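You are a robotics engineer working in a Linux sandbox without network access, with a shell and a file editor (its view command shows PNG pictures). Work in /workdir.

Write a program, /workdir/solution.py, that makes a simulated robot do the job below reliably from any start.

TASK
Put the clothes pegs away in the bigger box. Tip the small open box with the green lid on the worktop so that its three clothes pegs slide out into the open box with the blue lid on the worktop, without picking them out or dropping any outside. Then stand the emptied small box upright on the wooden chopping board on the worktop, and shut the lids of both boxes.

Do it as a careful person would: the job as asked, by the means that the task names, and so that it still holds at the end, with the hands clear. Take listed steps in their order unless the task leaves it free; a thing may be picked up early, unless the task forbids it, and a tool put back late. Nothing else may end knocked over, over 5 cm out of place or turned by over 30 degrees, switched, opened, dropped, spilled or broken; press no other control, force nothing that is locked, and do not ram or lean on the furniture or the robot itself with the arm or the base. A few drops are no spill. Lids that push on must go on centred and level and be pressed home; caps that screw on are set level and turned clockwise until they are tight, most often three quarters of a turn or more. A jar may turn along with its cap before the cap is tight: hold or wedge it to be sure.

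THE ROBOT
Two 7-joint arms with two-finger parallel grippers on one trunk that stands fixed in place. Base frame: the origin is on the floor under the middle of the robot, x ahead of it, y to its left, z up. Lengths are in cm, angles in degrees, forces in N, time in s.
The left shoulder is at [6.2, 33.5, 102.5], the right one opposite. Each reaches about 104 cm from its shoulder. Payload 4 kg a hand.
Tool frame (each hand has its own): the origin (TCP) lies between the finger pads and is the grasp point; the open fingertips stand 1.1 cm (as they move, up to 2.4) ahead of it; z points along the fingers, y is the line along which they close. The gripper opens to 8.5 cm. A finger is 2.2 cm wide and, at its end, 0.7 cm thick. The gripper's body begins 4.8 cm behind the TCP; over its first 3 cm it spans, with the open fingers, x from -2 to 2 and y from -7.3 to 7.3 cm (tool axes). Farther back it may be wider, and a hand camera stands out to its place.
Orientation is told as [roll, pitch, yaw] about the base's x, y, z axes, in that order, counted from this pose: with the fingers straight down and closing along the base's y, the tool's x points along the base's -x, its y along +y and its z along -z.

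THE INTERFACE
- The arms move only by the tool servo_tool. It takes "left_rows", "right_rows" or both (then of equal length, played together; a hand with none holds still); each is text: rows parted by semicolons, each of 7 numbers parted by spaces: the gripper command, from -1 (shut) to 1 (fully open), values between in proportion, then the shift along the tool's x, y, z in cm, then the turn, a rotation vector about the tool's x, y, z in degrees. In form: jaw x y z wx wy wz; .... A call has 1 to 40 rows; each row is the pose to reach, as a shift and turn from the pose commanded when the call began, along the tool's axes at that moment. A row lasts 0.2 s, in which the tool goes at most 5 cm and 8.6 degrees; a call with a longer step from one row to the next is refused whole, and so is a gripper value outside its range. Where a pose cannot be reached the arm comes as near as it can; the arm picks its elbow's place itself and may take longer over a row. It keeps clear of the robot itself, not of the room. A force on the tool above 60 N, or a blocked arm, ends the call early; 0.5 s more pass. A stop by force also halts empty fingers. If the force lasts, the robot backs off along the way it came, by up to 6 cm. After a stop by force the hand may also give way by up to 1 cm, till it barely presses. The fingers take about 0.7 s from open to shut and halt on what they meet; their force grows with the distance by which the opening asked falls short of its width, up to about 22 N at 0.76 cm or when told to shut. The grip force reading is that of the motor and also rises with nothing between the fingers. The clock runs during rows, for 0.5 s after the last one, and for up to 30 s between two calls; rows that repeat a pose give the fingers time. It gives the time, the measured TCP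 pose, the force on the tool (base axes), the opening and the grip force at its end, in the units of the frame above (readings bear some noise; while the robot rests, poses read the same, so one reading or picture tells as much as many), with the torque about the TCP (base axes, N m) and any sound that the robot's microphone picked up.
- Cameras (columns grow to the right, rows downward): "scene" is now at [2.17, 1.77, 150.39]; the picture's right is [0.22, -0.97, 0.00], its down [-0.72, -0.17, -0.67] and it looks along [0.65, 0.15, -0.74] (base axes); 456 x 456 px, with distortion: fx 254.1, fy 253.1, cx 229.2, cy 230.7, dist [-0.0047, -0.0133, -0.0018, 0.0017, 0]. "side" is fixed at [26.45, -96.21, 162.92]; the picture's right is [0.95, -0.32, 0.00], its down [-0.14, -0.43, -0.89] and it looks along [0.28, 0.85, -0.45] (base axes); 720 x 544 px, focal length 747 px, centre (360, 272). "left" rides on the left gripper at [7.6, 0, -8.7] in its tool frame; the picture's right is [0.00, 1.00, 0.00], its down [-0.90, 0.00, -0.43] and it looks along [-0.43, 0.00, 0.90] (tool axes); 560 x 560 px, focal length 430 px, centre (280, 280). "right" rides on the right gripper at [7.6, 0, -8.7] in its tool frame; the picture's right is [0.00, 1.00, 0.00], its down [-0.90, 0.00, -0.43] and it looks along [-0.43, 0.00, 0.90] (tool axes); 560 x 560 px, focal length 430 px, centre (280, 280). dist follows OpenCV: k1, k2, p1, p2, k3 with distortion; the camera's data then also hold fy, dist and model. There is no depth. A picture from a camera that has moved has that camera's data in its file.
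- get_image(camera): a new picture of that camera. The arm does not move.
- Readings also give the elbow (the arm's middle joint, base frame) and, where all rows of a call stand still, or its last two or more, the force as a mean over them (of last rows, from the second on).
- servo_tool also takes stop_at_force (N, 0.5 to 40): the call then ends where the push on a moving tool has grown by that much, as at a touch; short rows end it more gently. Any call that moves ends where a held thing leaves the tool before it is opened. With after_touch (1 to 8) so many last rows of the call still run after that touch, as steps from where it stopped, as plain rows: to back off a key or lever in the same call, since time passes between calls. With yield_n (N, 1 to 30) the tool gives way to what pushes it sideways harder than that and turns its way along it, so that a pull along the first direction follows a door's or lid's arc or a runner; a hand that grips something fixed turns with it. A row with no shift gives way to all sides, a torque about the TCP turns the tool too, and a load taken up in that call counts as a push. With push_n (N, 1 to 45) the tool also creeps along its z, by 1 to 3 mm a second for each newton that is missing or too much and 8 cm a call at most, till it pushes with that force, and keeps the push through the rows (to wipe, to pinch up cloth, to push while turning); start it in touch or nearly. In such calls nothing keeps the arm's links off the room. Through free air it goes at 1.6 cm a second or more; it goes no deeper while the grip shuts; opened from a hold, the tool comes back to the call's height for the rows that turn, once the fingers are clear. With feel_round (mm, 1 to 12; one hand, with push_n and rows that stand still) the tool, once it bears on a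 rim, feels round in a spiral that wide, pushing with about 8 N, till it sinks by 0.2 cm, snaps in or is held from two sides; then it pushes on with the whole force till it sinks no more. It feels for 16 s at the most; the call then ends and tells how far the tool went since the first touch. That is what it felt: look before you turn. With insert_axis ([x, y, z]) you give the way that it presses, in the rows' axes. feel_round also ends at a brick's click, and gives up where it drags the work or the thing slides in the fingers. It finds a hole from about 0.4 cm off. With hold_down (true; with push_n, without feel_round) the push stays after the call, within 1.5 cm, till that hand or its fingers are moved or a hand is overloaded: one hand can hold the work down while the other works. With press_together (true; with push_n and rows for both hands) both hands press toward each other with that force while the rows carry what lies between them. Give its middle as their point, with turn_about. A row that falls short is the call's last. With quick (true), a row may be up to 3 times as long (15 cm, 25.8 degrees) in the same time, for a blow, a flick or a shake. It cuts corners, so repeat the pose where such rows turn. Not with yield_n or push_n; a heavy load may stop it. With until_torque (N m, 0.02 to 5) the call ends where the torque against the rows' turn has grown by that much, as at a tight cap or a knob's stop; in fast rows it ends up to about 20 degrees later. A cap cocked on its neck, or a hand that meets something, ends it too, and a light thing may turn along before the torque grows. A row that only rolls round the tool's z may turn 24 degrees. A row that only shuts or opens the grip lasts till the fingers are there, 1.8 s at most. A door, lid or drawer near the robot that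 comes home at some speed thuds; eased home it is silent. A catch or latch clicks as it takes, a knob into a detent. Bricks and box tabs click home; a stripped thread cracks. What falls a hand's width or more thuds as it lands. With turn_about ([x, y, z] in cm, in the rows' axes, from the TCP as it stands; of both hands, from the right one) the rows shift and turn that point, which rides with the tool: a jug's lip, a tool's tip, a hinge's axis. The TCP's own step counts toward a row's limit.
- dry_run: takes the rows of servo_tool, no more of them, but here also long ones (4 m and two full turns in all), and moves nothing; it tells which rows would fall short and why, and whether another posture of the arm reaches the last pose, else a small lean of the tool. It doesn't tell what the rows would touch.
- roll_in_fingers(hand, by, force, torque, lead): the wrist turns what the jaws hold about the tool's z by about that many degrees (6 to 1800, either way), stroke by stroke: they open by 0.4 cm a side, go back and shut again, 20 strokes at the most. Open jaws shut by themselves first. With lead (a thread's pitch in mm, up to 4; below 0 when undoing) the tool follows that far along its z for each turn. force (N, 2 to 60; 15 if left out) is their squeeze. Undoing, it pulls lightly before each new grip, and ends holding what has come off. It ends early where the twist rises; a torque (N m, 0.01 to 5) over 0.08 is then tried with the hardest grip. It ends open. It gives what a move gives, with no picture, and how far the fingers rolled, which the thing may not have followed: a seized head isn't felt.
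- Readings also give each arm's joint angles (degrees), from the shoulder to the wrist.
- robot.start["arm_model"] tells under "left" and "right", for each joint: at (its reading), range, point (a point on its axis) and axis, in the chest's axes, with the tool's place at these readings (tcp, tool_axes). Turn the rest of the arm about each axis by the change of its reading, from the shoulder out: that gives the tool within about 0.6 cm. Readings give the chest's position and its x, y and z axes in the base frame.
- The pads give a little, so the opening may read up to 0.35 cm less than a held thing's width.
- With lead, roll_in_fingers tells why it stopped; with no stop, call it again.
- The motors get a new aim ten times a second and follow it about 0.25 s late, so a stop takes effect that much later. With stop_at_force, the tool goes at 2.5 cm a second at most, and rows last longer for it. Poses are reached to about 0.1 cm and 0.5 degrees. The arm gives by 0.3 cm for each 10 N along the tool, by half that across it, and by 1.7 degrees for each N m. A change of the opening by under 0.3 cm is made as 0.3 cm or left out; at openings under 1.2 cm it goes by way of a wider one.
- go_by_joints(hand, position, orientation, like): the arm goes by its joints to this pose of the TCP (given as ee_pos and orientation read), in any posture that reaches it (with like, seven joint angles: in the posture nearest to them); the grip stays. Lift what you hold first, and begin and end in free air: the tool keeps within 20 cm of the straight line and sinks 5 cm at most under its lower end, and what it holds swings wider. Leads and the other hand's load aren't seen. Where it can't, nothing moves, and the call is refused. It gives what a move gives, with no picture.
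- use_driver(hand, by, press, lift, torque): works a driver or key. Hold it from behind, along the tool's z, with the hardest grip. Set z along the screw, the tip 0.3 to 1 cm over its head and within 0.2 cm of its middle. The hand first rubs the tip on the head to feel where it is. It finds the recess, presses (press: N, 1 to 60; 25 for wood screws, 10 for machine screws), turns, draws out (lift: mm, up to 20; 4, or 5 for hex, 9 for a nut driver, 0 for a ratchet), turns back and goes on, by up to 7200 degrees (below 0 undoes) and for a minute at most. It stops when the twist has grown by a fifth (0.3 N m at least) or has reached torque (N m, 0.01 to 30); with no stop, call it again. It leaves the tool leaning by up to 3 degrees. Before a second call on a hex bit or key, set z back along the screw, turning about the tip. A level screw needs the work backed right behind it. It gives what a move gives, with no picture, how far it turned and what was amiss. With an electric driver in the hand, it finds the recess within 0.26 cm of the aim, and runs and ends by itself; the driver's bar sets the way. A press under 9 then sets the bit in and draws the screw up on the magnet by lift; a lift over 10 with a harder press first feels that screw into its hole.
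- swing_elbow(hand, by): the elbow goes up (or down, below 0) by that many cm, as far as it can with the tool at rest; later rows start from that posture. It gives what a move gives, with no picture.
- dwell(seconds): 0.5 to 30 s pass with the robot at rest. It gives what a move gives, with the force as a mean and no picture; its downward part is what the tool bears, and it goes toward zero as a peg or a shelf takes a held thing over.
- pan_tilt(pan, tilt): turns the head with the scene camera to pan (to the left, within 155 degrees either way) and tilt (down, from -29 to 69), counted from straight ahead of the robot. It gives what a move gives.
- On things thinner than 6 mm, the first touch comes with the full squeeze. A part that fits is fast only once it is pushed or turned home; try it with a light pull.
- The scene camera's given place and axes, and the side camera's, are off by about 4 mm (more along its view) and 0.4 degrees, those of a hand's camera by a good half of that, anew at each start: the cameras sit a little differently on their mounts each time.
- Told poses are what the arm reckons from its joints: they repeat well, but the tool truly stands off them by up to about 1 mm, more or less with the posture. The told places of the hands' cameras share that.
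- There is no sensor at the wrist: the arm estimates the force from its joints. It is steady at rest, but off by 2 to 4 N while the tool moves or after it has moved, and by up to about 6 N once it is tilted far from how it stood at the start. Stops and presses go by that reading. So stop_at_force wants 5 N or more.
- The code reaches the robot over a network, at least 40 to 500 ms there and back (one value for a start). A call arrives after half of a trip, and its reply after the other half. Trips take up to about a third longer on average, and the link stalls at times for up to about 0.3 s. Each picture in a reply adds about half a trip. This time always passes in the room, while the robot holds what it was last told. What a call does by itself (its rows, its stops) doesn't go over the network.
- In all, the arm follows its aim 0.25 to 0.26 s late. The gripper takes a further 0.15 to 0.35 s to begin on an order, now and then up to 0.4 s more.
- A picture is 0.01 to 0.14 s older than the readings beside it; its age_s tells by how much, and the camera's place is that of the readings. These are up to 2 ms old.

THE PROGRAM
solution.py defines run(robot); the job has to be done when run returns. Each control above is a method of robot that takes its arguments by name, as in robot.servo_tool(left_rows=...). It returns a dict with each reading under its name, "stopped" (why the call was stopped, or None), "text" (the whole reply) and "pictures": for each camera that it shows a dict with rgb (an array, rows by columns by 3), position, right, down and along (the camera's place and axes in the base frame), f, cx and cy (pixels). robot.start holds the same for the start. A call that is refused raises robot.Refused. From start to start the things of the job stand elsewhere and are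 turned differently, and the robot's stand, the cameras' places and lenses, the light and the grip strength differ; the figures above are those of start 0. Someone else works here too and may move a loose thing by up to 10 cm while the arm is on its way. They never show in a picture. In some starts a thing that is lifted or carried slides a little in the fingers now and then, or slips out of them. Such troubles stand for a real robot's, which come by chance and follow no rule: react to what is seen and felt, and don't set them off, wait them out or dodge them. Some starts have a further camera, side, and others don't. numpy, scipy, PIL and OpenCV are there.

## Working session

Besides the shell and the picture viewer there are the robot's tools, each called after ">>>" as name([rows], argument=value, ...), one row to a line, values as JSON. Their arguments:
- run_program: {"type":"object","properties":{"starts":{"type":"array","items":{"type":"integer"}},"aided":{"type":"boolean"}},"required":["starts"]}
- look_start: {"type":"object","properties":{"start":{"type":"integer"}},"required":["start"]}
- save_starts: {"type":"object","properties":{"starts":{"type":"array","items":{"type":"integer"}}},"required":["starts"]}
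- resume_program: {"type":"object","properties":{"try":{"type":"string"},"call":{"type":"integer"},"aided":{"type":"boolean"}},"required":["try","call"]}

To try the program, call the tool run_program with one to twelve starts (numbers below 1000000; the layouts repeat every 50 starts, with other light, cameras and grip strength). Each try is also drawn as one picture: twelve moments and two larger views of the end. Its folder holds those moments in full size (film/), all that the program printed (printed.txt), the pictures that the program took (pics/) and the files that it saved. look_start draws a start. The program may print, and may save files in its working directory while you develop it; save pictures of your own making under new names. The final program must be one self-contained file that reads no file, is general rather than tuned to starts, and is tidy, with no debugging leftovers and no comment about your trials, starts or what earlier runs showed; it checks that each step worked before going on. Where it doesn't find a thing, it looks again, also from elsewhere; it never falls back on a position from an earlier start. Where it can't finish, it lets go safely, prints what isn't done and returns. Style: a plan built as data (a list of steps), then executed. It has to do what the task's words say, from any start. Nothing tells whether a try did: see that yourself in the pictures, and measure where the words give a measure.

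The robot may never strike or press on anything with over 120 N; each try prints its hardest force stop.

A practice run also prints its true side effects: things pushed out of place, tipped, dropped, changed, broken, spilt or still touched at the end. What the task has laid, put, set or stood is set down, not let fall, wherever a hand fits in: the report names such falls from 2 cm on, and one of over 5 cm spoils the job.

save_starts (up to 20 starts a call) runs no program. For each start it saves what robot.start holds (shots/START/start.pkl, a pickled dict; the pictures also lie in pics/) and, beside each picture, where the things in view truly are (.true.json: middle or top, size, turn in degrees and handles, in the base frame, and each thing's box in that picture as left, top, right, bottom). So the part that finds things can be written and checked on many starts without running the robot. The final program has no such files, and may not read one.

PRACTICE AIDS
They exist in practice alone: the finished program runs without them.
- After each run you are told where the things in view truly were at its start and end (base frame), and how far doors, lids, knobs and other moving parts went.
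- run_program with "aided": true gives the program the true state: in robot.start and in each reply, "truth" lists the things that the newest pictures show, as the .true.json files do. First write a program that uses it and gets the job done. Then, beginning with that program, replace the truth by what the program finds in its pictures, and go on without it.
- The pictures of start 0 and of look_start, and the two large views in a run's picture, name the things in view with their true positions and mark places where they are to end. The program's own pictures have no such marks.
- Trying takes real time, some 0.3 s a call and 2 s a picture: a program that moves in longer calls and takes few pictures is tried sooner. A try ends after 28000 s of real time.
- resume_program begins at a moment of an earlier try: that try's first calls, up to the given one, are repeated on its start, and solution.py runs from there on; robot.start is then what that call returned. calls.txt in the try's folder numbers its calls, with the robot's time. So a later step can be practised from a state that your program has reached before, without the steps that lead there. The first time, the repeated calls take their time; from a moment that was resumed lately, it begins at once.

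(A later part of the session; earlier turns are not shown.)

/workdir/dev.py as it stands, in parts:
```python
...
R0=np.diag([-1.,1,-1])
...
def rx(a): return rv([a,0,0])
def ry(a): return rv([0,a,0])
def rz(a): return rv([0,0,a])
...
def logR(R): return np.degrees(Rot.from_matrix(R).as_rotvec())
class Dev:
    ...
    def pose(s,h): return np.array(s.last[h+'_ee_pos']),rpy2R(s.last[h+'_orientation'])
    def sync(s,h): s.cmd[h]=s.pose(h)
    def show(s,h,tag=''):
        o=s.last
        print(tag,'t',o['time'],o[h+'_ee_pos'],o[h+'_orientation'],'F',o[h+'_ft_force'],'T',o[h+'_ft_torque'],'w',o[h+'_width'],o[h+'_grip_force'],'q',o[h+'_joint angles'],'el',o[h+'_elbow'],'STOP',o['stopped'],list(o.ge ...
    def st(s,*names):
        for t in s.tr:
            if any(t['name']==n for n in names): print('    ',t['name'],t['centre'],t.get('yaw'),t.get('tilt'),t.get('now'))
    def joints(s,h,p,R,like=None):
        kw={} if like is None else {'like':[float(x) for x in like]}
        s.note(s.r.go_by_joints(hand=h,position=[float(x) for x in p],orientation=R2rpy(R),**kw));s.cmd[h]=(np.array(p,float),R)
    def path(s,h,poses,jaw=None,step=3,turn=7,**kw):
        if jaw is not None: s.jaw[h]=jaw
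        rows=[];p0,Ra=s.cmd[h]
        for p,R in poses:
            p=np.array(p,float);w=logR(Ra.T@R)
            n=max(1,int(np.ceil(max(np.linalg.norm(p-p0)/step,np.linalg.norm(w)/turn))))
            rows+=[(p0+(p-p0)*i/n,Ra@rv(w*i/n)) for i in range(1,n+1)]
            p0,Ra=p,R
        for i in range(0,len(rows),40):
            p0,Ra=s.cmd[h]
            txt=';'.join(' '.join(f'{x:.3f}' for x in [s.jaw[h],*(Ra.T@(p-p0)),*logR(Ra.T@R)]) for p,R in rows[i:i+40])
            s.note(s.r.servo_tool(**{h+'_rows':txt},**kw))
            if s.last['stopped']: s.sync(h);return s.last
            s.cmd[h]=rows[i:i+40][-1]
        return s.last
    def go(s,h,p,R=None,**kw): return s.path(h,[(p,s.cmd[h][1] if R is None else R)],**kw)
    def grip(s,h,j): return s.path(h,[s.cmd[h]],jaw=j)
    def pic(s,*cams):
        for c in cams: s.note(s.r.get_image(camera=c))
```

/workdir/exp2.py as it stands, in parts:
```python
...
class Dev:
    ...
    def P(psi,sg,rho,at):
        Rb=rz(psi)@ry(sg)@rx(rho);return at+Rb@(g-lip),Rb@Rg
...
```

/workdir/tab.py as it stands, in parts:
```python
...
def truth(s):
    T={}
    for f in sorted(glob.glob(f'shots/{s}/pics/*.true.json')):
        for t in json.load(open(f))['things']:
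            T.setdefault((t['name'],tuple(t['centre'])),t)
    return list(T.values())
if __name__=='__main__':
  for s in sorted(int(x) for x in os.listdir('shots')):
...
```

View /workdir/mine/m.png

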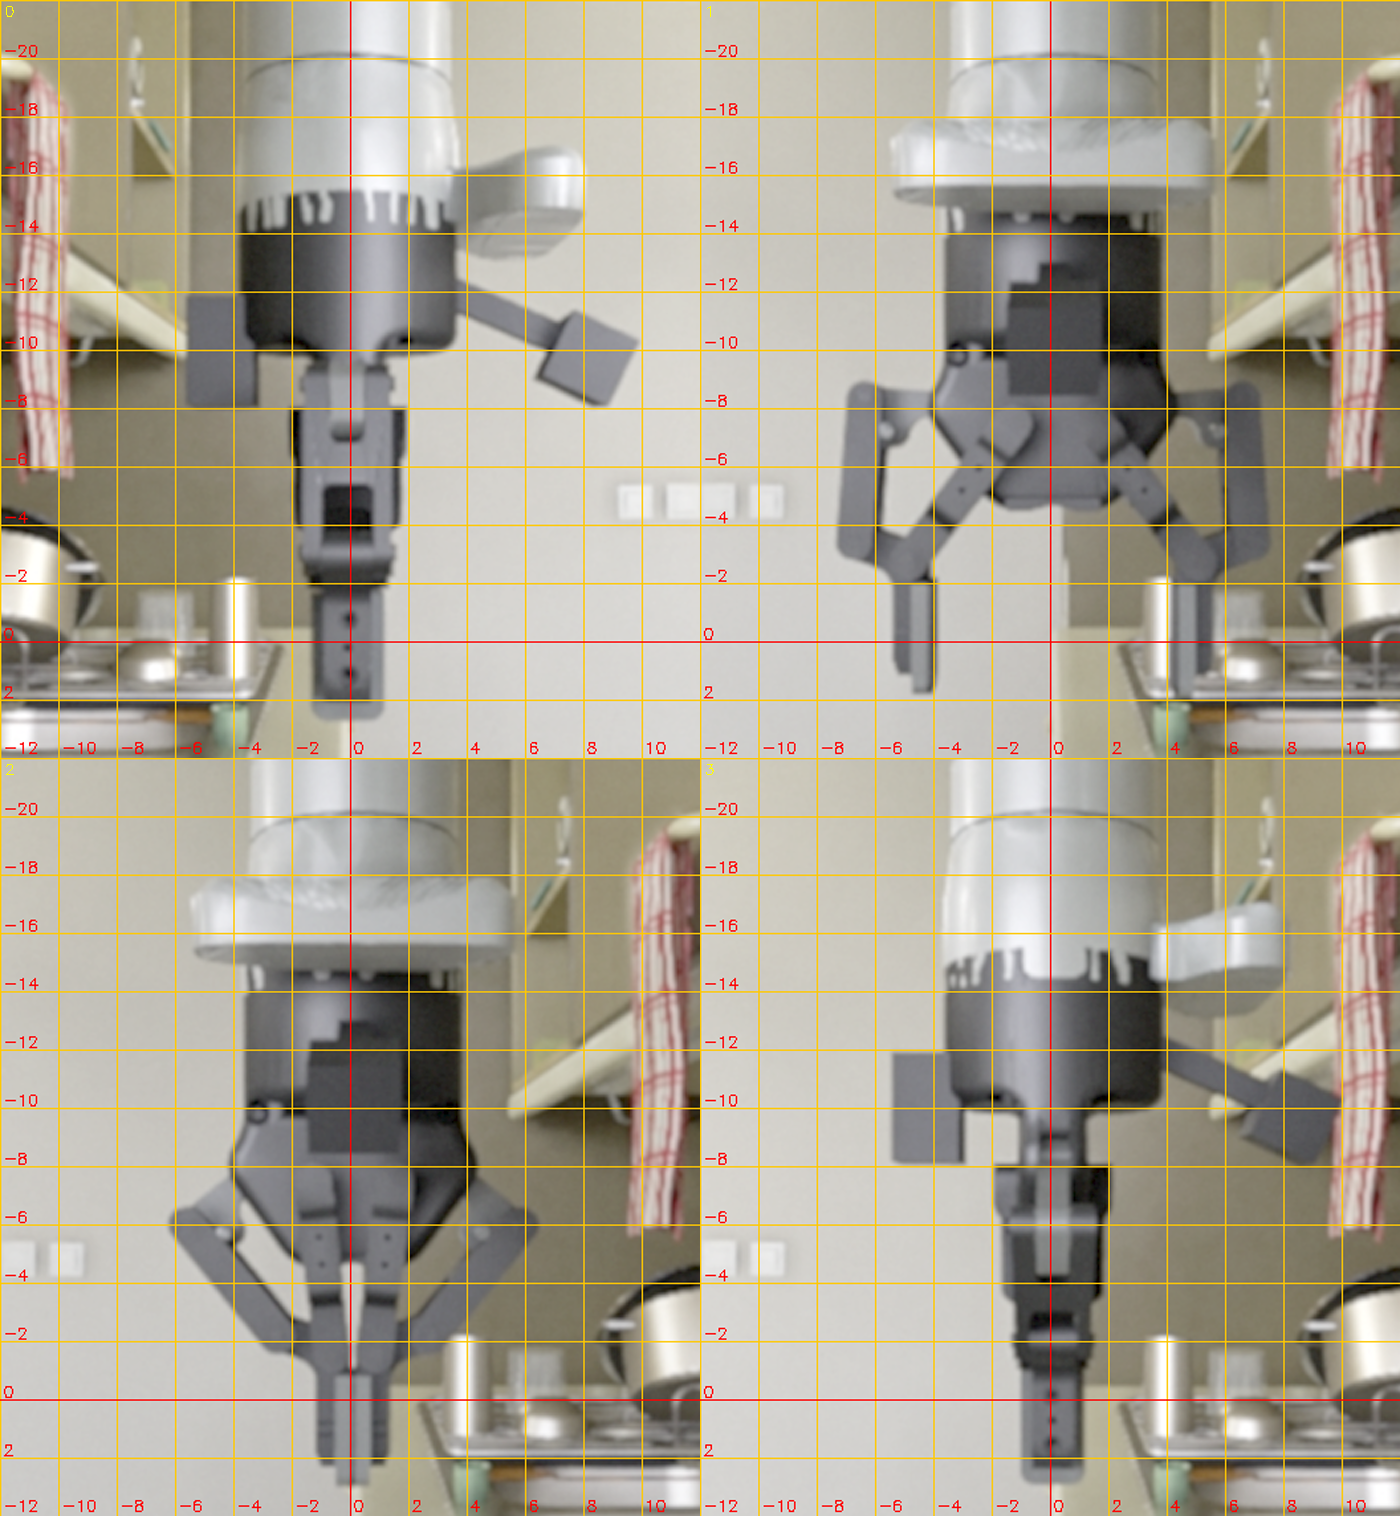

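```bash
cd /workdir && cat > geo.py <<'E'
from dev import *
import itertools
def rod(a,b,r,gap=None):
    n=int(np.ceil(np.linalg.norm(np.subtract(a,b))/(gap or max(r,0.8))))+1
    return np.c_[np.linspace(a,b,n),np.full(n,r)]
def hand(open_):
    S=[rod((0,0,-10.5),(0,0,-31),4.0,2),rod((0,-1.5,-7),(0,1.5,-7),2.4),rod((6.2,-3,-15.4),(6.2,3,-15.4),2.1),rod((8.1,0,-9.7),(4,0,-11.6),2.0)]
    S+=[rod((-4.2,y,-9),(-4.2,y,-11),1.3) for y in (-1,1)]
    chain=[(4.5,0.9),(4.7,-2.4),(6.5,-3.4),(6.4,-8.2)] if open_ else [(0.35,1.9),(0.7,-1.4),(2.3,-2.2),(5.6,-6.2)]
    for x in (-1,1):
      for s in (-1,1):
        for i,(r,w) in enumerate(((0.55,0.6),(0.8,0.7),(0.8,0.8))):
            S.append(rod((x*w,s*chain[i][0],chain[i][1]),(x*w,s*chain[i+1][0],chain[i+1][1]),r))
    return np.vstack(S)
def smallbox():
    S=[]
    for z in (0.3,4.2):
        c=[(-5,-3.6,z),(5,-3.6,z),(5,3.6,z),(-5,3.6,z)]
        S+=[rod(c[i],c[i-1],0.4,1.2) for i in range(4)]
    d=np.array([0,np.sin(np.radians(25)),np.cos(np.radians(25))]);h=np.array([0,4,4.7])
    c=[h+[-5.3,0,0],h+[5.3,0,0],h+[5.3,0,0]+d*8,h+[-5.3,0,0]+d*8]
    S+=[rod(c[i],c[i-1],0.3,1.2) for i in range(4)]+[rod(h+d*8.7+[-1.5,0,0],h+d*8.7+[1.5,0,0],0.3,1.2)]
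    return np.vstack(S)
def sdbox(P,half):
    q=np.abs(P)-half;return np.linalg.norm(np.maximum(q,0),axis=-1)+np.minimum(q.max(-1),0)
def lunch_dist(P):
    s=sdbox(P[...,:2],np.array([7.3,4.8]))-1.2
    wall=np.hypot(np.maximum(np.abs(s+0.15)-0.15,0),np.maximum(P[...,2]-6,0))
    Q=(P-[0,6,6.2])@rx(-115)
    return np.minimum(np.minimum(wall,P[...,2]-0.3),sdbox(Q-[0,-6.4,0],np.array([8.5,6.4,0.25])))
PHI=23;G=np.array([-3.0,0,2.2]);RG=ry(PHI-90)@rz(180)@R0
H=hand(True);H[:,:3]=H[:,:3]@RG.T+G;ALL=np.vstack([H,smallbox()])
if __name__=='__main__':
  print(len(ALL))
  offs=np.array(list(itertools.product(np.arange(-4,4.1,1),np.arange(-3,3.1,1),[0])))
  for side in (1,-1):
    for sg in (10,20,30):
        row=[]
        for dl in range(-180,180,15):
            psi=90-dl
            lip=np.array([0.7,-4*side,4.5]) if side>0 else np.array([0.7,4+8*0.423,4.7+8*0.906])
            rolls=(95,110,127)
            Rs=[rz(psi)@ry(sg)@rx(side*r) for r in rolls]
            W=np.array([(ALL[:,:3]-lip)@R.T for R in Rs])
            ax=rz(psi)@[1,0,0];out=rz(psi)@[0,-side,0]
            zone=np.array([a*ax+b*out for a in (-3.6,4.2) for b in (0,2.5 if side>0 else 1.5)])
            mar=-sdbox((offs[:,None]+zone)[...,:2],np.array([8.2,5.7])).max(1)
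            o=offs[mar>1.5];best=None
            for z in np.arange(2,25,1.):
                if not len(o):break
                c=(lunch_dist(W[None]+(o+[0,0,z])[:,None,None])-ALL[:,3]).min((1,2))
                if c.max()>0.8: best=z;break
            row.append('%3d'%best if best else '  -')
        print(side,sg,' '.join(row))
  print('    ',' '.join('%3d'%(d/5) for d in range(-180,180,15)),'x5')
E
python3 geo.py
```

```text
209
1 10   -  21   -  21  21  19  15  15  15  16  12   -   -   9   -  12  10   9   9   9  14  19  21   -
1 20   -  20   -  20  19  18  15  16  16  16  15   -   -   9   -  13  10   9   7   7  12  17  19   -
1 30   -  18   -  18  18  16  16  17  17  17  17   -   -  10   -  13  11  10   6   6  10  15  17   -
-1 10   -   -  17  17  17  16  13  15  15  15  11   8   -   -   7   6   5   4   6   7  10  14  14  14
-1 20   -   -  16  16  16  14  14  15  16  16  14  10   -   -   6   4   4   4   6   7  10  12  12  12
-1 30   -   -  15  15  15  13  15  16  17  17  15  13   -   -   5   5   5   5   7   8   9  11  11  11
     -36 -33 -30 -27 -24 -21 -18 -15 -12  -9  -6  -3   0   3   6   9  12  15  18  21  24  27  30  33 x5
```

```bash
cd /workdir && cat dev.py > solution.py; cat >> solution.py <<'E'
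def close(d,h,name,W,Hh,R):
    t=d.truth[name];Y=rz(t['yaw']);pv=np.array(t['centre'])+Y@[0,W/2,Hh/2+0.2]
    f=Y@[0,-1,0];z=np.array([0,0,1.]);dz=R[:,2];gam=np.degrees(np.arctan2(-dz[2],-dz@f))
    def T(a,extra=0):
        cs=lambda a:f*np.cos(np.radians(a))+z*np.sin(np.radians(a))
        b=min(a,gam)
        return pv+W*cs(a)-1.5*cs(b)+(1.1+extra)*cs(b+90)-dz*1.5,R
    p=T(115,1.2)[0]
    d.path(h,[(p-dz*6,R)],jaw=-1);d.path(h,[(p,R)]);d.pic(h);d.st(name,name+' lid')
    for a0,a1 in ((115,100),(100,80),(80,40),(40,10)):
        d.path(h,[T(a) for a in np.arange(a0,a1-1,-5)]);d.pic('scene',h);d.show(h,a1);d.st(name,name+' lid')
    d.path(h,[T(0,-1.5)],step=0.2,stop_at_force=8);d.show(h)
    d.path(h,[T(0,8)]);d.pic(h);d.st(name,name+' lid')
def run(robot):
    d=Dev(robot);h='right'
    d.go('left',[25,55,124])
    S=np.array(d.truth['snack box']['centre'])
    d.go(h,S+[-6,-4,14],R0);d.pic(h);t=d.truth['snack box'];S=np.array(t['centre']);Y=rz(t['yaw']);d.st('snack box')
    g=np.array([0,-3.9,2.25+0.5])
    R=Y@R0
    d.go(h,S+Y@g+[0,0,6],R,jaw=-0.5);d.show(h);d.pic(h)
    d.go(h,S+Y@g,step=1);d.show(h);d.pic(h)
    d.grip(h,-1);d.show(h);d.pic(h);d.st('snack box')
    P=lambda a,dz:(S+rz(a)@Y@g+[0,0,dz],rz(a)@R)
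    d.path(h,[P(0,2.5)]);d.show(h);d.pic(h);d.st('snack box')
    d.path(h,[P(a,2.5) for a in range(0,-181,-6)]);d.show(h);d.pic(h);d.st('snack box','clothes peg')
    d.path(h,[P(-180,0)],step=0.5);d.show(h);d.grip(h,-0.5);d.path(h,[P(-180,13)]);d.pic(h);d.st('snack box')
    close(d,h,'snack box',8,4.5,ry(-15)@rz(-90)@R0)
E
```

```text
(no output)
```

>>> run_program(starts=[6], aided=true)

```text
start 6: the program ran to its end; ended at 41 s after 35 calls; force stops 0; side effects: none; picture: runs/008_start6/film.png
truly, at the start (base frame, cm): snack box middle [52.0, 0.0, 94.2], turned 0.0 degrees; lunch box middle [77.6, -18.8, 95.0], turned 149.0 degrees; clothes peg middle [52.0, 2.0, 92.9], turned 0.0 degrees; clothes peg middle [52.0, 0.0, 92.9], turned 0.0 degrees; clothes peg middle [52.0, -2.0, 92.9], turned 0.0 degrees; bamboo chopping board middle [54.3, 39.8, 92.6], turned -120.0 degrees; snack box lid middle [52.0, 5.9, 100.4], turned to 115.0 degrees (shut 0.0, open 115.0); lunch box lid middle [73.1, -26.2, 103.7], turned to 115.0 degrees (shut 0.0, open 115.0); clothes peg jaw middle [52.0, 2.0, 93.8], turned to -0.0 degrees (shut 0.0, open 13.0); clothes peg jaw middle [52.0, 0.0, 93.8], turned to -0.0 degrees (shut 0.0, open 13.0); clothes peg jaw middle [52.0, -2.0, 93.8], turned to -0.0 degrees (shut 0.0, open 13.0)
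truly, at the end (base frame, cm): snack box middle [52.2, 8.1, 94.2], turned 179.0 degrees; lunch box middle [77.6, -18.8, 95.0], turned 149.0 degrees; clothes peg middle [52.3, 6.0, 92.9], turned 180.0 degrees; clothes peg middle [52.2, 8.1, 92.9], turned 179.0 degrees; clothes peg middle [52.2, 10.0, 92.9], turned 180.0 degrees; bamboo chopping board middle [54.3, 39.8, 92.6], turned -120.0 degrees; snack box lid middle [52.1, 4.6, 100.8], turned to 82.6 degrees (shut 0.0, open 115.0); lunch box lid middle [73.1, -26.2, 103.7], turned to 115.0 degrees (shut 0.0, open 115.0); clothes peg jaw middle [52.3, 6.0, 93.8], turned to -0.0 degrees (shut 0.0, open 13.0); clothes peg jaw middle [52.2, 8.1, 93.8], turned to -0.0 degrees (shut 0.0, open 13.0); clothes peg jaw middle [52.2, 10.0, 93.8], turned to -0.0 degrees (shut 0.0, open 13.0); bowl cupboard drawer middle [59.9, 25.0, 79.2], slid to 0.0 (shut 0.0, open 41.0); food box cupboard drawer middle [60.0, -26.5, 79.3], slid to 0.0 (shut 0.0, open 41.0); tomato middle [92.3, -4.7, 94.4], turned 0.0 degrees
truly, parts that move: snack box lid turns from 0 (shut) to 115 (open) degrees: 115 at the start, 82.6 to 115 on the way, 82.6 at the end; lunch box lid turns from 0 (shut) to 115 (open) degrees: 115 at the start, 115 to 115 on the way, 115 at the end; clothes peg jaw turns from 0 (shut) to 13 (open) degrees: -0 at the start, -0 to -0 on the way, -0 at the end; clothes peg jaw turns from 0 (shut) to 13 (open) degrees: -0 at the start, -0 to -0 on the way, -0 at the end; clothes peg jaw turns from 0 (shut) to 13 (open) degrees: -0 at the start, -0 to -0 on the way, -0 at the end; food box cupboard drawer slides from 0 (shut) to 410 (open) mm: 0 at the start, 0 to 0 on the way, 0 at the end; bowl cupboard drawer slides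 from 0 (shut) to 410 (open) mm: 0 at the start, 0 to 0 on the way, 0 at the end; clothes peg jaw turns from 0 (shut) to 13 (open) degrees: -0 at the start, -0 to -0 on the way, -0 at the end
.9, 86.2, -24.5] el [23.79, -9.8, 132.71] STOP None [] ["right joints allow a turn about the tool's z of: [160.0, -220.0]"]
     snack box [52.0, 0.1, 96.7] -180.0 0 None
     clothes peg [52.1, -2.0, 95.4] -180.0 0 None
     clothes peg [52.0, 0.1, 95.4] 180.0 0 None
     clothes peg [52.0, 2.0, 95.4] -180.0 0 None
 t 20.4 [52.04, 3.91, 96.98] [0.0, -0.1, -179.8] F [1.3, -1.2, 0.9] T [0.14, 0.31, -0.11] w 0.28 19.6 q [54.2, 44.3, 35.3, 59.7, -24.1, 82.5, -23.7] el [23.88, -9.31, 132.3] STOP None [] ["right joints allow a turn about the tool's z of: [170.0, -220.0]"]
     snack box [52.0, 0.1, 94.2] -180.0 0 None
     snack box [52.0, 0.1, 94.2] -180.0 0 None
     snack box lid [52.1, -5.8, 100.4] None None 115.0
100 t 29.3 [51.65, -6.4, 104.52] [15.0, 0.0, -90.1] F [-0.2, -2.6, -0.5] T [0.39, 0.07, 0.02] w 0.0 19.5 q [50.7, 22.1, 23.3, 82.2, -1.3, 64.2, 60.4] el [16.6, -20.89, 141.38] STOP None [] ["right joints allow a turn about the tool's z of: [280.0, -130.0]"]
     snack box [52.1, 2.5, 94.2] 180.0 0 None
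     snack box lid [52.1, -3.2, 100.5] None None 112.9
80 t 31.1 [51.61, -3.78, 104.71] [15.0, 0.0, -90.1] F [-0.3, -1.2, -0.5] T [0.16, 0.13, -0.21] w 0.0 19.8 q [52.2, 24.1, 22.6, 78.8, -1.2, 66.0, 57.9] el [17.11, -19.6, 140.79] STOP None [] ["right joints allow a turn about the tool's z of: [280.0, -130.0]"]
     snack box [52.1, 4.9, 94.2] 179.0 0 None
     snack box lid [52.0, -0.7, 100.5] None None 111.6
40 t 33.6 [51.73, 0.33, 104.15] [15.3, 0.8, -90.2] F [0.1, -4.3, 13.3] T [0.29, 0.37, -0.24] w 0.0 14.1 q [54.0, 27.5, 21.6, 74.5, -1.7, 66.7, 54.4] el [18.0, -17.4, 139.7] STOP None [] ["right joints allow a turn about the tool's z of: [270.0, -140.0]"]
     snack box [52.2, 7.3, 94.2] 179.0 0 None
     snack box lid [52.1, 2.4, 100.8] None None 99.8
10 t 35.9 [51.69, 2.34, 100.36] [15.0, 0.1, -90.1] F [0.8, -1.0, 0.2] T [0.07, 0.27, -0.13] w 0.0 19.4 q [56.3, 31.2, 22.8, 75.8, -2.8, 63.0, 53.1] el [18.7, -15.0, 138.29] STOP None [] ["right joints allow a turn about the tool's z of: [260.0, -140.0]"]
     snack box [52.2, 7.7, 94.2] 179.0 0 None
     snack box lid [52.1, 4.2, 100.8] None None 82.6
 t 39.5 [51.6, 2.57, 97.69] [15.0, 0.1, -90.1] F [1.4, -0.5, 0.7] T [0.02, 0.15, -0.09] w 0.0 19.5 q [56.3, 32.5, 22.1, 78.6, -2.9, 59.0, 52.5] el [19.1, -14.29, 137.8] STOP None [] ["right joints allow a turn about the tool's z of: [270.0, -150.0]"]
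     snack box [52.2, 8.1, 94.2] 179.0 0 None
     snack box lid [52.1, 4.6, 100.8] None None 82.6
```

```bash
cd /workdir && cat > pr.sh <<'E'
d=$(ls -d runs/* | tail -1); [ -n "$1" ] && d=$(ls -d runs/$1*)
sed -E 's/ T \[[^]]*\]//; s/ el \[[^]]*\]//; s/"(right|left) joints allow[^"]*"//; s/STOP None \[\] //; s/: the force on the tool changed.*tool got//' $d/printed.txt | cut -c1-${W:-200}
E
bash pr.sh
```

```text
     snack box [52.0, 0.0, 94.2] 0.0 0 None
 t 7.7 [52.0, -3.93, 102.96] [0.0, -0.2, 0.1] F [-0.6, -0.3, -0.7] w 2.12 0.0 q [30.4, 33.5, -3.4, 63.3, 2.0, 83.1, 146.5] []
 t 9.5 [52.05, -3.93, 96.93] [0.0, -0.1, 0.1] F [0.0, 0.5, 0.6] w 2.12 0.0 q [29.9, 35.4, -4.2, 71.3, 2.6, 73.3, 146.0] []
 t 11.0 [52.05, -3.92, 96.96] [0.0, -0.2, 0.0] F [0.1, 0.5, 0.7] w 0.28 19.0 q [29.9, 35.3, -4.1, 71.3, 2.6, 73.3, 146.0] []
     snack box [52.0, -0.1, 94.2] 0.0 0 None
 t 11.8 [52.01, -3.92, 99.44] [-0.1, -0.1, 0.1] F [-0.2, -0.3, -2.6] w 0.28 19.2 q [29.8, 34.5, -4.5, 68.2, 2.7, 77.4, 146.0] []
     snack box [52.0, 0.0, 96.7] 0.0 0 None
 t 18.7 [52.0, 3.87, 99.43] [-0.1, 0.0, -179.9] F [-0.5, -0.9, -1.2] w 0.28 18.5 q [53.9, 43.5, 35.9, 56.6, -23.9, 86.2, -24.5] []
     snack box [52.0, 0.1, 96.7] -180.0 0 None
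     clothes peg [52.1, -2.0, 95.4] -180.0 0 None
     clothes peg [52.0, 0.1, 95.4] 180.0 0 None
     clothes peg [52.0, 2.0, 95.4] -180.0 0 None
 t 20.4 [52.04, 3.91, 96.98] [0.0, -0.1, -179.8] F [1.3, -1.2, 0.9] w 0.28 19.6 q [54.2, 44.3, 35.3, 59.7, -24.1, 82.5, -23.7] []
     snack box [52.0, 0.1, 94.2] -180.0 0 None
     snack box [52.0, 0.1, 94.2] -180.0 0 None
     snack box lid [52.1, -5.8, 100.4] None None 115.0
100 t 29.3 [51.65, -6.4, 104.52] [15.0, 0.0, -90.1] F [-0.2, -2.6, -0.5] w 0.0 19.5 q [50.7, 22.1, 23.3, 82.2, -1.3, 64.2, 60.4] []
     snack box [52.1, 2.5, 94.2] 180.0 0 None
     snack box lid [52.1, -3.2, 100.5] None None 112.9
80 t 31.1 [51.61, -3.78, 104.71] [15.0, 0.0, -90.1] F [-0.3, -1.2, -0.5] w 0.0 19.8 q [52.2, 24.1, 22.6, 78.8, -1.2, 66.0, 57.9] []
     snack box [52.1, 4.9, 94.2] 179.0 0 None
     snack box lid [52.0, -0.7, 100.5] None None 111.6
40 t 33.6 [51.73, 0.33, 104.15] [15.3, 0.8, -90.2] F [0.1, -4.3, 13.3] w 0.0 14.1 q [54.0, 27.5, 21.6, 74.5, -1.7, 66.7, 54.4] []
     snack box [52.2, 7.3, 94.2] 179.0 0 None
     snack box lid [52.1, 2.4, 100.8] None None 99.8
10 t 35.9 [51.69, 2.34, 100.36] [15.0, 0.1, -90.1] F [0.8, -1.0, 0.2] w 0.0 19.4 q [56.3, 31.2, 22.8, 75.8, -2.8, 63.0, 53.1] []
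     snack box [52.2, 7.7, 94.2] 179.0 0 None
     snack box lid [52.1, 4.2, 100.8] None None 82.6
 t 39.5 [51.6, 2.57, 97.69] [15.0, 0.1, -90.1] F [1.4, -0.5, 0.7] w 0.0 19.5 q [56.3, 32.5, 22.1, 78.6, -2.9, 59.0, 52.5] []
     snack box [52.2, 8.1, 94.2] 179.0 0 None
     snack box lid [52.1, 4.6, 100.8] None None 82.6
```

```bash
cd /workdir && cat dev.py > solution.py; cat >> solution.py <<'E'
def close(d,h,name,W,Hh,gam,step):
    d.pic(h,'scene');t=d.truth[name];Y=rz(t['yaw']);pv=np.array(t['centre'])+Y@[0,W/2,Hh/2+0.2]
    f=Y@[0,-1,0];z=np.array([0,0,1.])
    cs=lambda a:f*np.cos(np.radians(a))+z*np.sin(np.radians(a))
    dz=-cs(gam);dx=cs(gam+90);R=np.c_[dx,np.cross(dz,dx),dz]
    def T(a,extra=0):
        b=min(a,gam)
        return pv+(W+0.3)*cs(a)-1.2*cs(b)+(1.1+extra)*cs(b+90)-dz*1.5,R
    p=T(115,1.2)[0]
    print('gamma',gam,'step',step);d.st(name,name+' lid')
    d.path(h,[(p-dz*7,R)],jaw=-1);d.path(h,[(p,R)])
    for a0,a1 in ((115,100),(100,85),(85,70)):
        d.path(h,[T(a) for a in np.arange(a0,a1-1,-5)],step=step);d.pic('scene');d.st(name,name+' lid')
    d.go(h,T(70,3)[0]+[0,0,6]);d.pic('scene');t=d.truth[name];pv=np.array(t['centre'])+rz(t['yaw'])@[0,W/2,Hh/2+0.2]
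    dz=-z;dx=-f;R=np.c_[dx,np.cross(dz,dx),dz]
    q=lambda a:pv+(W-1)*cs(a)-1.2*cs(a+90)+2*z
    d.path(h,[(q(60)+[0,0,7],R),(q(60),R)]+[(q(a),R) for a in range(65,125,5)],step=1.5)
    d.go(h,q(110)+[0,0,8])
def run(robot):
    d=Dev(robot);h='right'
    d.go('left',[25,55,124])
    d.go(h,[45,-25,122],rz(75)@R0)
    for gam,step in ((90,1.5),(60,1.5),(120,1.5),(75,0.3)):
        close(d,h,'lunch box',12,6,gam,step)
E
```

```text
(no output)
```

>>> run_program(starts=[1], aided=true)

```text
start 1: the program ran to its end; ended at 80 s after 58 calls; force stops 0; side effects: none; picture: runs/009_start1/film.png
truly, at the start (base frame, cm): snack box middle [47.0, 5.0, 94.2], turned 0.0 degrees; lunch box middle [50.5, -18.3, 95.0], turned 166.0 degrees; clothes peg middle [47.0, 7.0, 92.9], turned 0.0 degrees; clothes peg middle [47.0, 5.0, 92.9], turned 0.0 degrees; clothes peg middle [47.0, 3.0, 92.9], turned 0.0 degrees; bamboo chopping board middle [50.3, 44.0, 92.6], turned -109.0 degrees; snack box lid middle [47.0, 10.9, 100.4], turned to 115.0 degrees (shut 0.0, open 115.0); lunch box lid middle [48.3, -26.7, 103.7], turned to 115.0 degrees (shut 0.0, open 115.0); clothes peg jaw middle [47.0, 7.0, 93.8], turned to -0.0 degrees (shut 0.0, open 13.0); clothes peg jaw middle [47.0, 5.0, 93.8], turned to -0.0 degrees (shut 0.0, open 13.0); clothes peg jaw middle [47.0, 3.0, 93.8], turned to -0.0 degrees (shut 0.0, open 13.0); sticky note middle [59.0, 1.5, 150.5], turned -90.0 degrees
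truly, at the end (base frame, cm): snack box middle [47.0, 5.0, 94.2], turned 0.0 degrees; lunch box middle [51.4, -18.3, 95.0], turned 170.0 degrees; clothes peg middle [47.0, 7.0, 92.9], turned 0.0 degrees; clothes peg middle [47.0, 5.0, 92.9], turned 0.0 degrees; clothes peg middle [47.0, 3.0, 92.9], turned 0.0 degrees; bamboo chopping board middle [50.3, 44.0, 92.6], turned -109.0 degrees; snack box lid middle [47.0, 10.9, 100.4], turned to 115.0 degrees (shut 0.0, open 115.0); lunch box lid middle [49.9, -26.8, 103.7], turned to 115.0 degrees (shut 0.0, open 115.0); clothes peg jaw middle [47.0, 3.0, 93.8], turned to -0.0 degrees (shut 0.0, open 13.0); clothes peg jaw middle [47.0, 5.0, 93.8], turned to -0.0 degrees (shut 0.0, open 13.0); clothes peg jaw middle [47.0, 7.0, 93.8], turned to -0.0 degrees (shut 0.0, open 13.0); food box cupboard drawer middle [55.0, -21.5, 79.3], slid to 0.0 (shut 0.0, open 41.0); sticky note middle [59.0, 1.5, 150.5], turned -90.0 degrees; spotted mug middle [81.0, -33.6, 97.4], turned -130.0 degrees
truly, parts that move: snack box lid turns from 0 (shut) to 115 (open) degrees: 115 at the start, 115 to 115 on the way, 115 at the end; lunch box lid turns from 0 (shut) to 115 (open) degrees: 115 at the start, 115 to 115 on the way, 115 at the end; clothes peg jaw turns from 0 (shut) to 13 (open) degrees: -0 at the start, -0 to -0 on the way, -0 at the end; clothes peg jaw turns from 0 (shut) to 13 (open) degrees: -0 at the start, -0 to -0 on the way, -0 at the end; clothes peg jaw turns from 0 (shut) to 13 (open) degrees: -0 at the start, -0 to -0 on the way, -0 at the end; food box cupboard drawer slides from 0 (shut) to 410 (open) mm: 0 at the start, 0 to 0 on the way, 0 at the end
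gamma 90 step 1.5
     lunch box [50.5, -18.3, 95.0] 166.0 0 None
     lunch box lid [48.3, -26.7, 103.7] None None 115.0
     lunch box [50.5, -18.3, 95.0] 165.0 0 None
     lunch box lid [48.3, -26.7, 103.7] None None 115.0
     lunch box [50.5, -18.3, 95.0] 165.0 0 None
     lunch box lid [48.3, -26.7, 103.7] None None 115.0
     lunch box [50.5, -18.3, 95.0] 165.0 0 None
     lunch box lid [48.3, -26.7, 103.7] None None 115.0
gamma 60 step 1.5
     lunch box [50.5, -18.3, 95.0] 165.0 0 None
     lunch box lid [48.3, -26.7, 103.7] None None 115.0
     lunch box [50.5, -18.3, 95.0] 165.0 0 None
     lunch box lid [48.3, -26.7, 103.7] None None 115.0
     lunch box [50.5, -18.3, 95.0] 165.0 0 None
     lunch box lid [48.3, -26.7, 103.7] None None 115.0
     lunch box [50.5, -18.3, 95.0] 165.0 0 None
     lunch box lid [48.3, -26.7, 103.7] None None 115.0
gamma 120 step 1.5
     lunch box [50.5, -18.3, 95.0] 165.0 0 None
     lunch box lid [48.3, -26.7, 103.7] None None 115.0
     lunch box [51.3, -18.3, 95.0] 169.0 0 None
     lunch box lid [49.7, -26.8, 103.7] None None 115.0
     lunch box [51.4, -18.3, 95.0] 170.0 0 None
     lunch box lid [49.9, -26.8, 103.7] None None 115.0
     lunch box [51.4, -18.3, 95.0] 170.0 0 None
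     lunch box lid [49.9, -26.8, 103.7] None None 115.0
gamma 75 step 0.3
     lunch box [51.4, -18.3, 95.0] 170.0 0 None
     lunch box lid [49.9, -26.8, 103.7] None None 115.0
     lunch box [51.4, -18.3, 95.0] 170.0 0 None
     lunch box lid [49.9, -26.8, 103.7] None None 115.0
     lunch box [51.4, -18.3, 95.0] 170.0 0 None
     lunch box lid [49.9, -26.8, 103.7] None None 115.0
     lunch box [51.4, -18.3, 95.0] 170.0 0 None
     lunch box lid [49.9, -26.8, 103.7] None None 115.0
```

```bash
cd /workdir && bash pr.sh | paste -s -d ' ' | sed -E 's/gamma/\ngamma/g; s/ +/ /g; s/lunch box lid \[[^]]*\] None None/lid/g; s/lunch box/|/g; s/None//g'
```

```text
gamma 90 step 1.5 | [50.5, -18.3, 95.0] 166.0 0  lid 115.0 | [50.5, -18.3, 95.0] 165.0 0  lid 115.0 | [50.5, -18.3, 95.0] 165.0 0  lid 115.0 | [50.5, -18.3, 95.0] 165.0 0  lid 115.0 
gamma 60 step 1.5 | [50.5, -18.3, 95.0] 165.0 0  lid 115.0 | [50.5, -18.3, 95.0] 165.0 0  lid 115.0 | [50.5, -18.3, 95.0] 165.0 0  lid 115.0 | [50.5, -18.3, 95.0] 165.0 0  lid 115.0 
gamma 120 step 1.5 | [50.5, -18.3, 95.0] 165.0 0  lid 115.0 | [51.3, -18.3, 95.0] 169.0 0  lid 115.0 | [51.4, -18.3, 95.0] 170.0 0  lid 115.0 | [51.4, -18.3, 95.0] 170.0 0  lid 115.0 
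gamma 75 step 0.3 | [51.4, -18.3, 95.0] 170.0 0  lid 115.0 | [51.4, -18.3, 95.0] 170.0 0  lid 115.0 | [51.4, -18.3, 95.0] 170.0 0  lid 115.0 | [51.4, -18.3, 95.0] 170.0 0  lid 115.0
```

View /workdir/runs/009_start1/film.png

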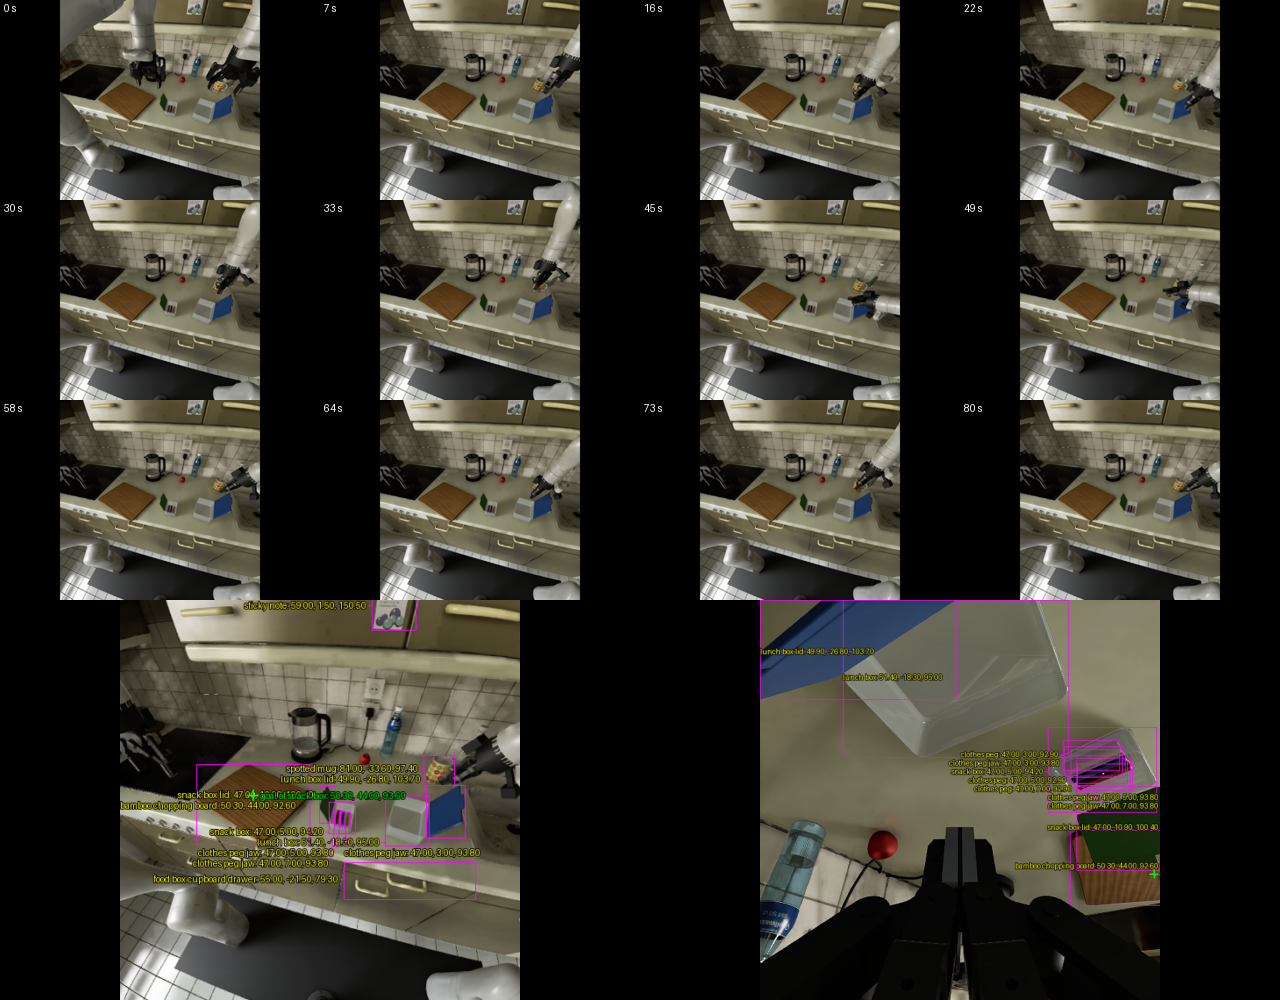

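```bash
cd /workdir && head -16 runs/009_start1/calls.txt | cut -c1-200
```

```text
1 3.5 s servo_tool
2 6.5 s servo_tool
3 6.7 s get_image
4 7.0 s get_image
5 9.1 s servo_tool
6 10.4 s servo_tool
7 11.9 s servo_tool
8 12.1 s get_image
9 13.7 s servo_tool
10 13.9 s get_image
11 15.5 s servo_tool
12 15.7 s get_image
13 17.1 s servo_tool
14 17.3 s get_image
15 22.5 s servo_tool
16 23.8 s servo_tool
```

```bash
cd /workdir && python3 - <<'E'
s=open('dev.py').read()
s=s.replace("""            s.cmd[h]=rows[i:i+40][-1]
""","""            s.cmd[h]=rows[i:i+40][-1]
            p,R=s.pose(h)
            if np.linalg.norm(p-s.cmd[h][0])>1.5 or np.linalg.norm(logR(R.T@s.cmd[h][1]))>4: print('SHORT',s.cmd[h][0]);s.show(h);s.sync(h)
""")
old=open('dev.py').read();open('dev.py','w').write(s)
t=open('solution.py').read().replace(old,s).replace("d.go(h,[45,-25,122],rz(75)@R0)","d.joints(h,[45,-25,122],rz(75)@R0,[20,10,0,65,0,100,-130])")
open('solution.py','w').write(t)
E
```

```text
(no output)
```

>>> run_program(starts=[1], aided=true)

```text
start 1: the program ran to its end; ended at 90 s after 58 calls; force stops 0; side effects: none; picture: runs/010_start1/film.png
truly, at the start (base frame, cm): snack box middle [47.0, 5.0, 94.2], turned 0.0 degrees; lunch box middle [50.5, -18.3, 95.0], turned 166.0 degrees; clothes peg middle [47.0, 7.0, 92.9], turned 0.0 degrees; clothes peg middle [47.0, 5.0, 92.9], turned 0.0 degrees; clothes peg middle [47.0, 3.0, 92.9], turned 0.0 degrees; bamboo chopping board middle [50.3, 44.0, 92.6], turned -109.0 degrees; snack box lid middle [47.0, 10.9, 100.4], turned to 115.0 degrees (shut 0.0, open 115.0); lunch box lid middle [48.3, -26.7, 103.7], turned to 115.0 degrees (shut 0.0, open 115.0); clothes peg jaw middle [47.0, 7.0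, 93.8], turned to -0.0 degrees (shut 0.0, open 13.0); clothes peg jaw middle [47.0, 5.0, 93.8], turned to -0.0 degrees (shut 0.0, open 13.0); clothes peg jaw middle [47.0, 3.0, 93.8], turned to -0.0 degrees (shut 0.0, open 13.0); sticky note middle [59.0, 1.5, 150.5], turned -90.0 degrees
truly, at the end (base frame, cm): snack box middle [47.0, 5.0, 94.2], turned 0.0 degrees; lunch box middle [50.9, -16.6, 95.0], turned 166.0 degrees; clothes peg middle [47.0, 7.0, 92.9], turned 0.0 degrees; clothes peg middle [47.0, 5.0, 92.9], turned 0.0 degrees; clothes peg middle [47.0, 3.0, 92.9], turned 0.0 degrees; bamboo chopping board middle [50.3, 44.0, 92.6], turned -109.0 degrees; snack box lid middle [47.0, 10.9, 100.4], turned to 115.0 degrees (shut 0.0, open 115.0); lunch box lid middle [49.9, -20.5, 104.0], turned to 69.5 degrees (shut 0.0, open 115.0); clothes peg jaw middle [47.0, 3.0, 93.8], turned to -0.0 degrees (shut 0.0, open 13.0); clothes peg jaw middle [47.0, 5.0, 93.8], turned to -0.0 degrees (shut 0.0, open 13.0); food box cupboard drawer middle [55.0, -21.5, 79.3], slid to 0.0 (shut 0.0, open 41.0); spotted mug middle [81.0, -33.6, 97.4], turned -130.0 degrees; clothes peg jaw middle [47.0, 7.0, 93.8], turned to -0.0 degrees (shut 0.0, open 13.0); sticky note middle [59.0, 1.5, 150.5], turned -90.0 degrees
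truly, parts that move: snack box lid turns from 0 (shut) to 115 (open) degrees: 115 at the start, 115 to 115 on the way, 115 at the end; lunch box lid turns from 0 (shut) to 115 (open) degrees: 115 at the start, 65.9 to 115 on the way, 69.5 at the end; clothes peg jaw turns from 0 (shut) to 13 (open) degrees: -0 at the start, -0 to -0 on the way, -0 at the end; clothes peg jaw turns from 0 (shut) to 13 (open) degrees: -0 at the start, -0 to -0 on the way, -0 at the end; clothes peg jaw turns from 0 (shut) to 13 (open) degrees: -0 at the start, -0 to -0 on the way, -0 at the end; food box cupboard drawer slides from 0 (shut) to 410 (open) mm: 0 at the start, 0 to 0 on the way, 0 at the end
SHORT [ 25.  55. 124.]
 t 3.4 [26.66, 47.96, 123.9] [-0.3, 0.0, 0.2] F [1.5, -0.3, -1.7] T [0.16, 0.1, 0.07] w 8.53 0.1 q [66.4, -27.6, 53.5, 77.2, 24.5, 117.7, 175.5] el [-0.88, 50.81, 139.99] STOP None [] ['left hand out of reach, approached as far as the arm can: row 12 (row 12: joint 6, 7 at its end (1 is at the shoulder); short by 1.5 cm and 0.0 degrees)', "left joints allow a turn about the tool's z of: [0.0, -360.0]"]
gamma 90 step 1.5
     lunch box [50.5, -18.3, 95.0] 166.0 0 None
     lunch box lid [48.3, -26.7, 103.7] None None 115.0
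     lunch box [50.5, -18.2, 95.0] 166.0 0 None
     lunch box lid [48.8, -25.0, 104.3] None None 98.3
     lunch box [50.5, -18.2, 95.0] 166.0 0 None
     lunch box lid [49.2, -23.3, 104.3] None None 82.7
     lunch box [50.5, -18.2, 95.0] 166.0 0 None
     lunch box lid [49.6, -21.8, 103.9] None None 67.0
gamma 60 step 1.5
     lunch box [50.7, -17.6, 95.0] 166.0 0 None
     lunch box lid [49.7, -21.6, 104.0] None None 70.3
     lunch box [50.7, -17.6, 95.0] 166.0 0 None
     lunch box lid [49.7, -21.6, 104.0] None None 70.3
     lunch box [50.7, -17.6, 95.0] 166.0 0 None
     lunch box lid [49.7, -21.6, 104.0] None None 70.3
     lunch box [50.7, -17.6, 95.0] 166.0 0 None
     lunch box lid [49.7, -21.3, 103.9] None None 67.9
gamma 120 step 1.5
     lunch box [50.7, -17.6, 95.0] 166.0 0 None
     lunch box lid [49.7, -21.3, 103.9] None None 67.9
     lunch box [50.7, -17.6, 95.0] 166.0 0 None
     lunch box lid [49.7, -21.3, 103.9] None None 67.9
     lunch box [50.7, -17.6, 95.0] 166.0 0 None
     lunch box lid [49.7, -21.3, 103.9] None None 67.9
     lunch box [50.7, -17.6, 95.0] 166.0 0 None
     lunch box lid [49.8, -21.1, 103.9] None None 65.9
gamma 75 step 0.3
     lunch box [50.8, -17.2, 95.0] 166.0 0 None
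     lunch box lid [49.8, -21.0, 104.0] None None 69.4
     lunch box [50.8, -17.2, 95.0] 166.0 0 None
     lunch box lid [49.8, -21.0, 104.0] None None 69.4
     lunch box [50.8, -17.2, 95.0] 166.0 0 None
     lunch box lid [49.8, -21.0, 104.0] None None 69.4
     lunch box [50.8, -17.2, 95.0] 166.0 0 None
     lunch box lid [49.9, -20.8, 103.9] None None 67.1
```

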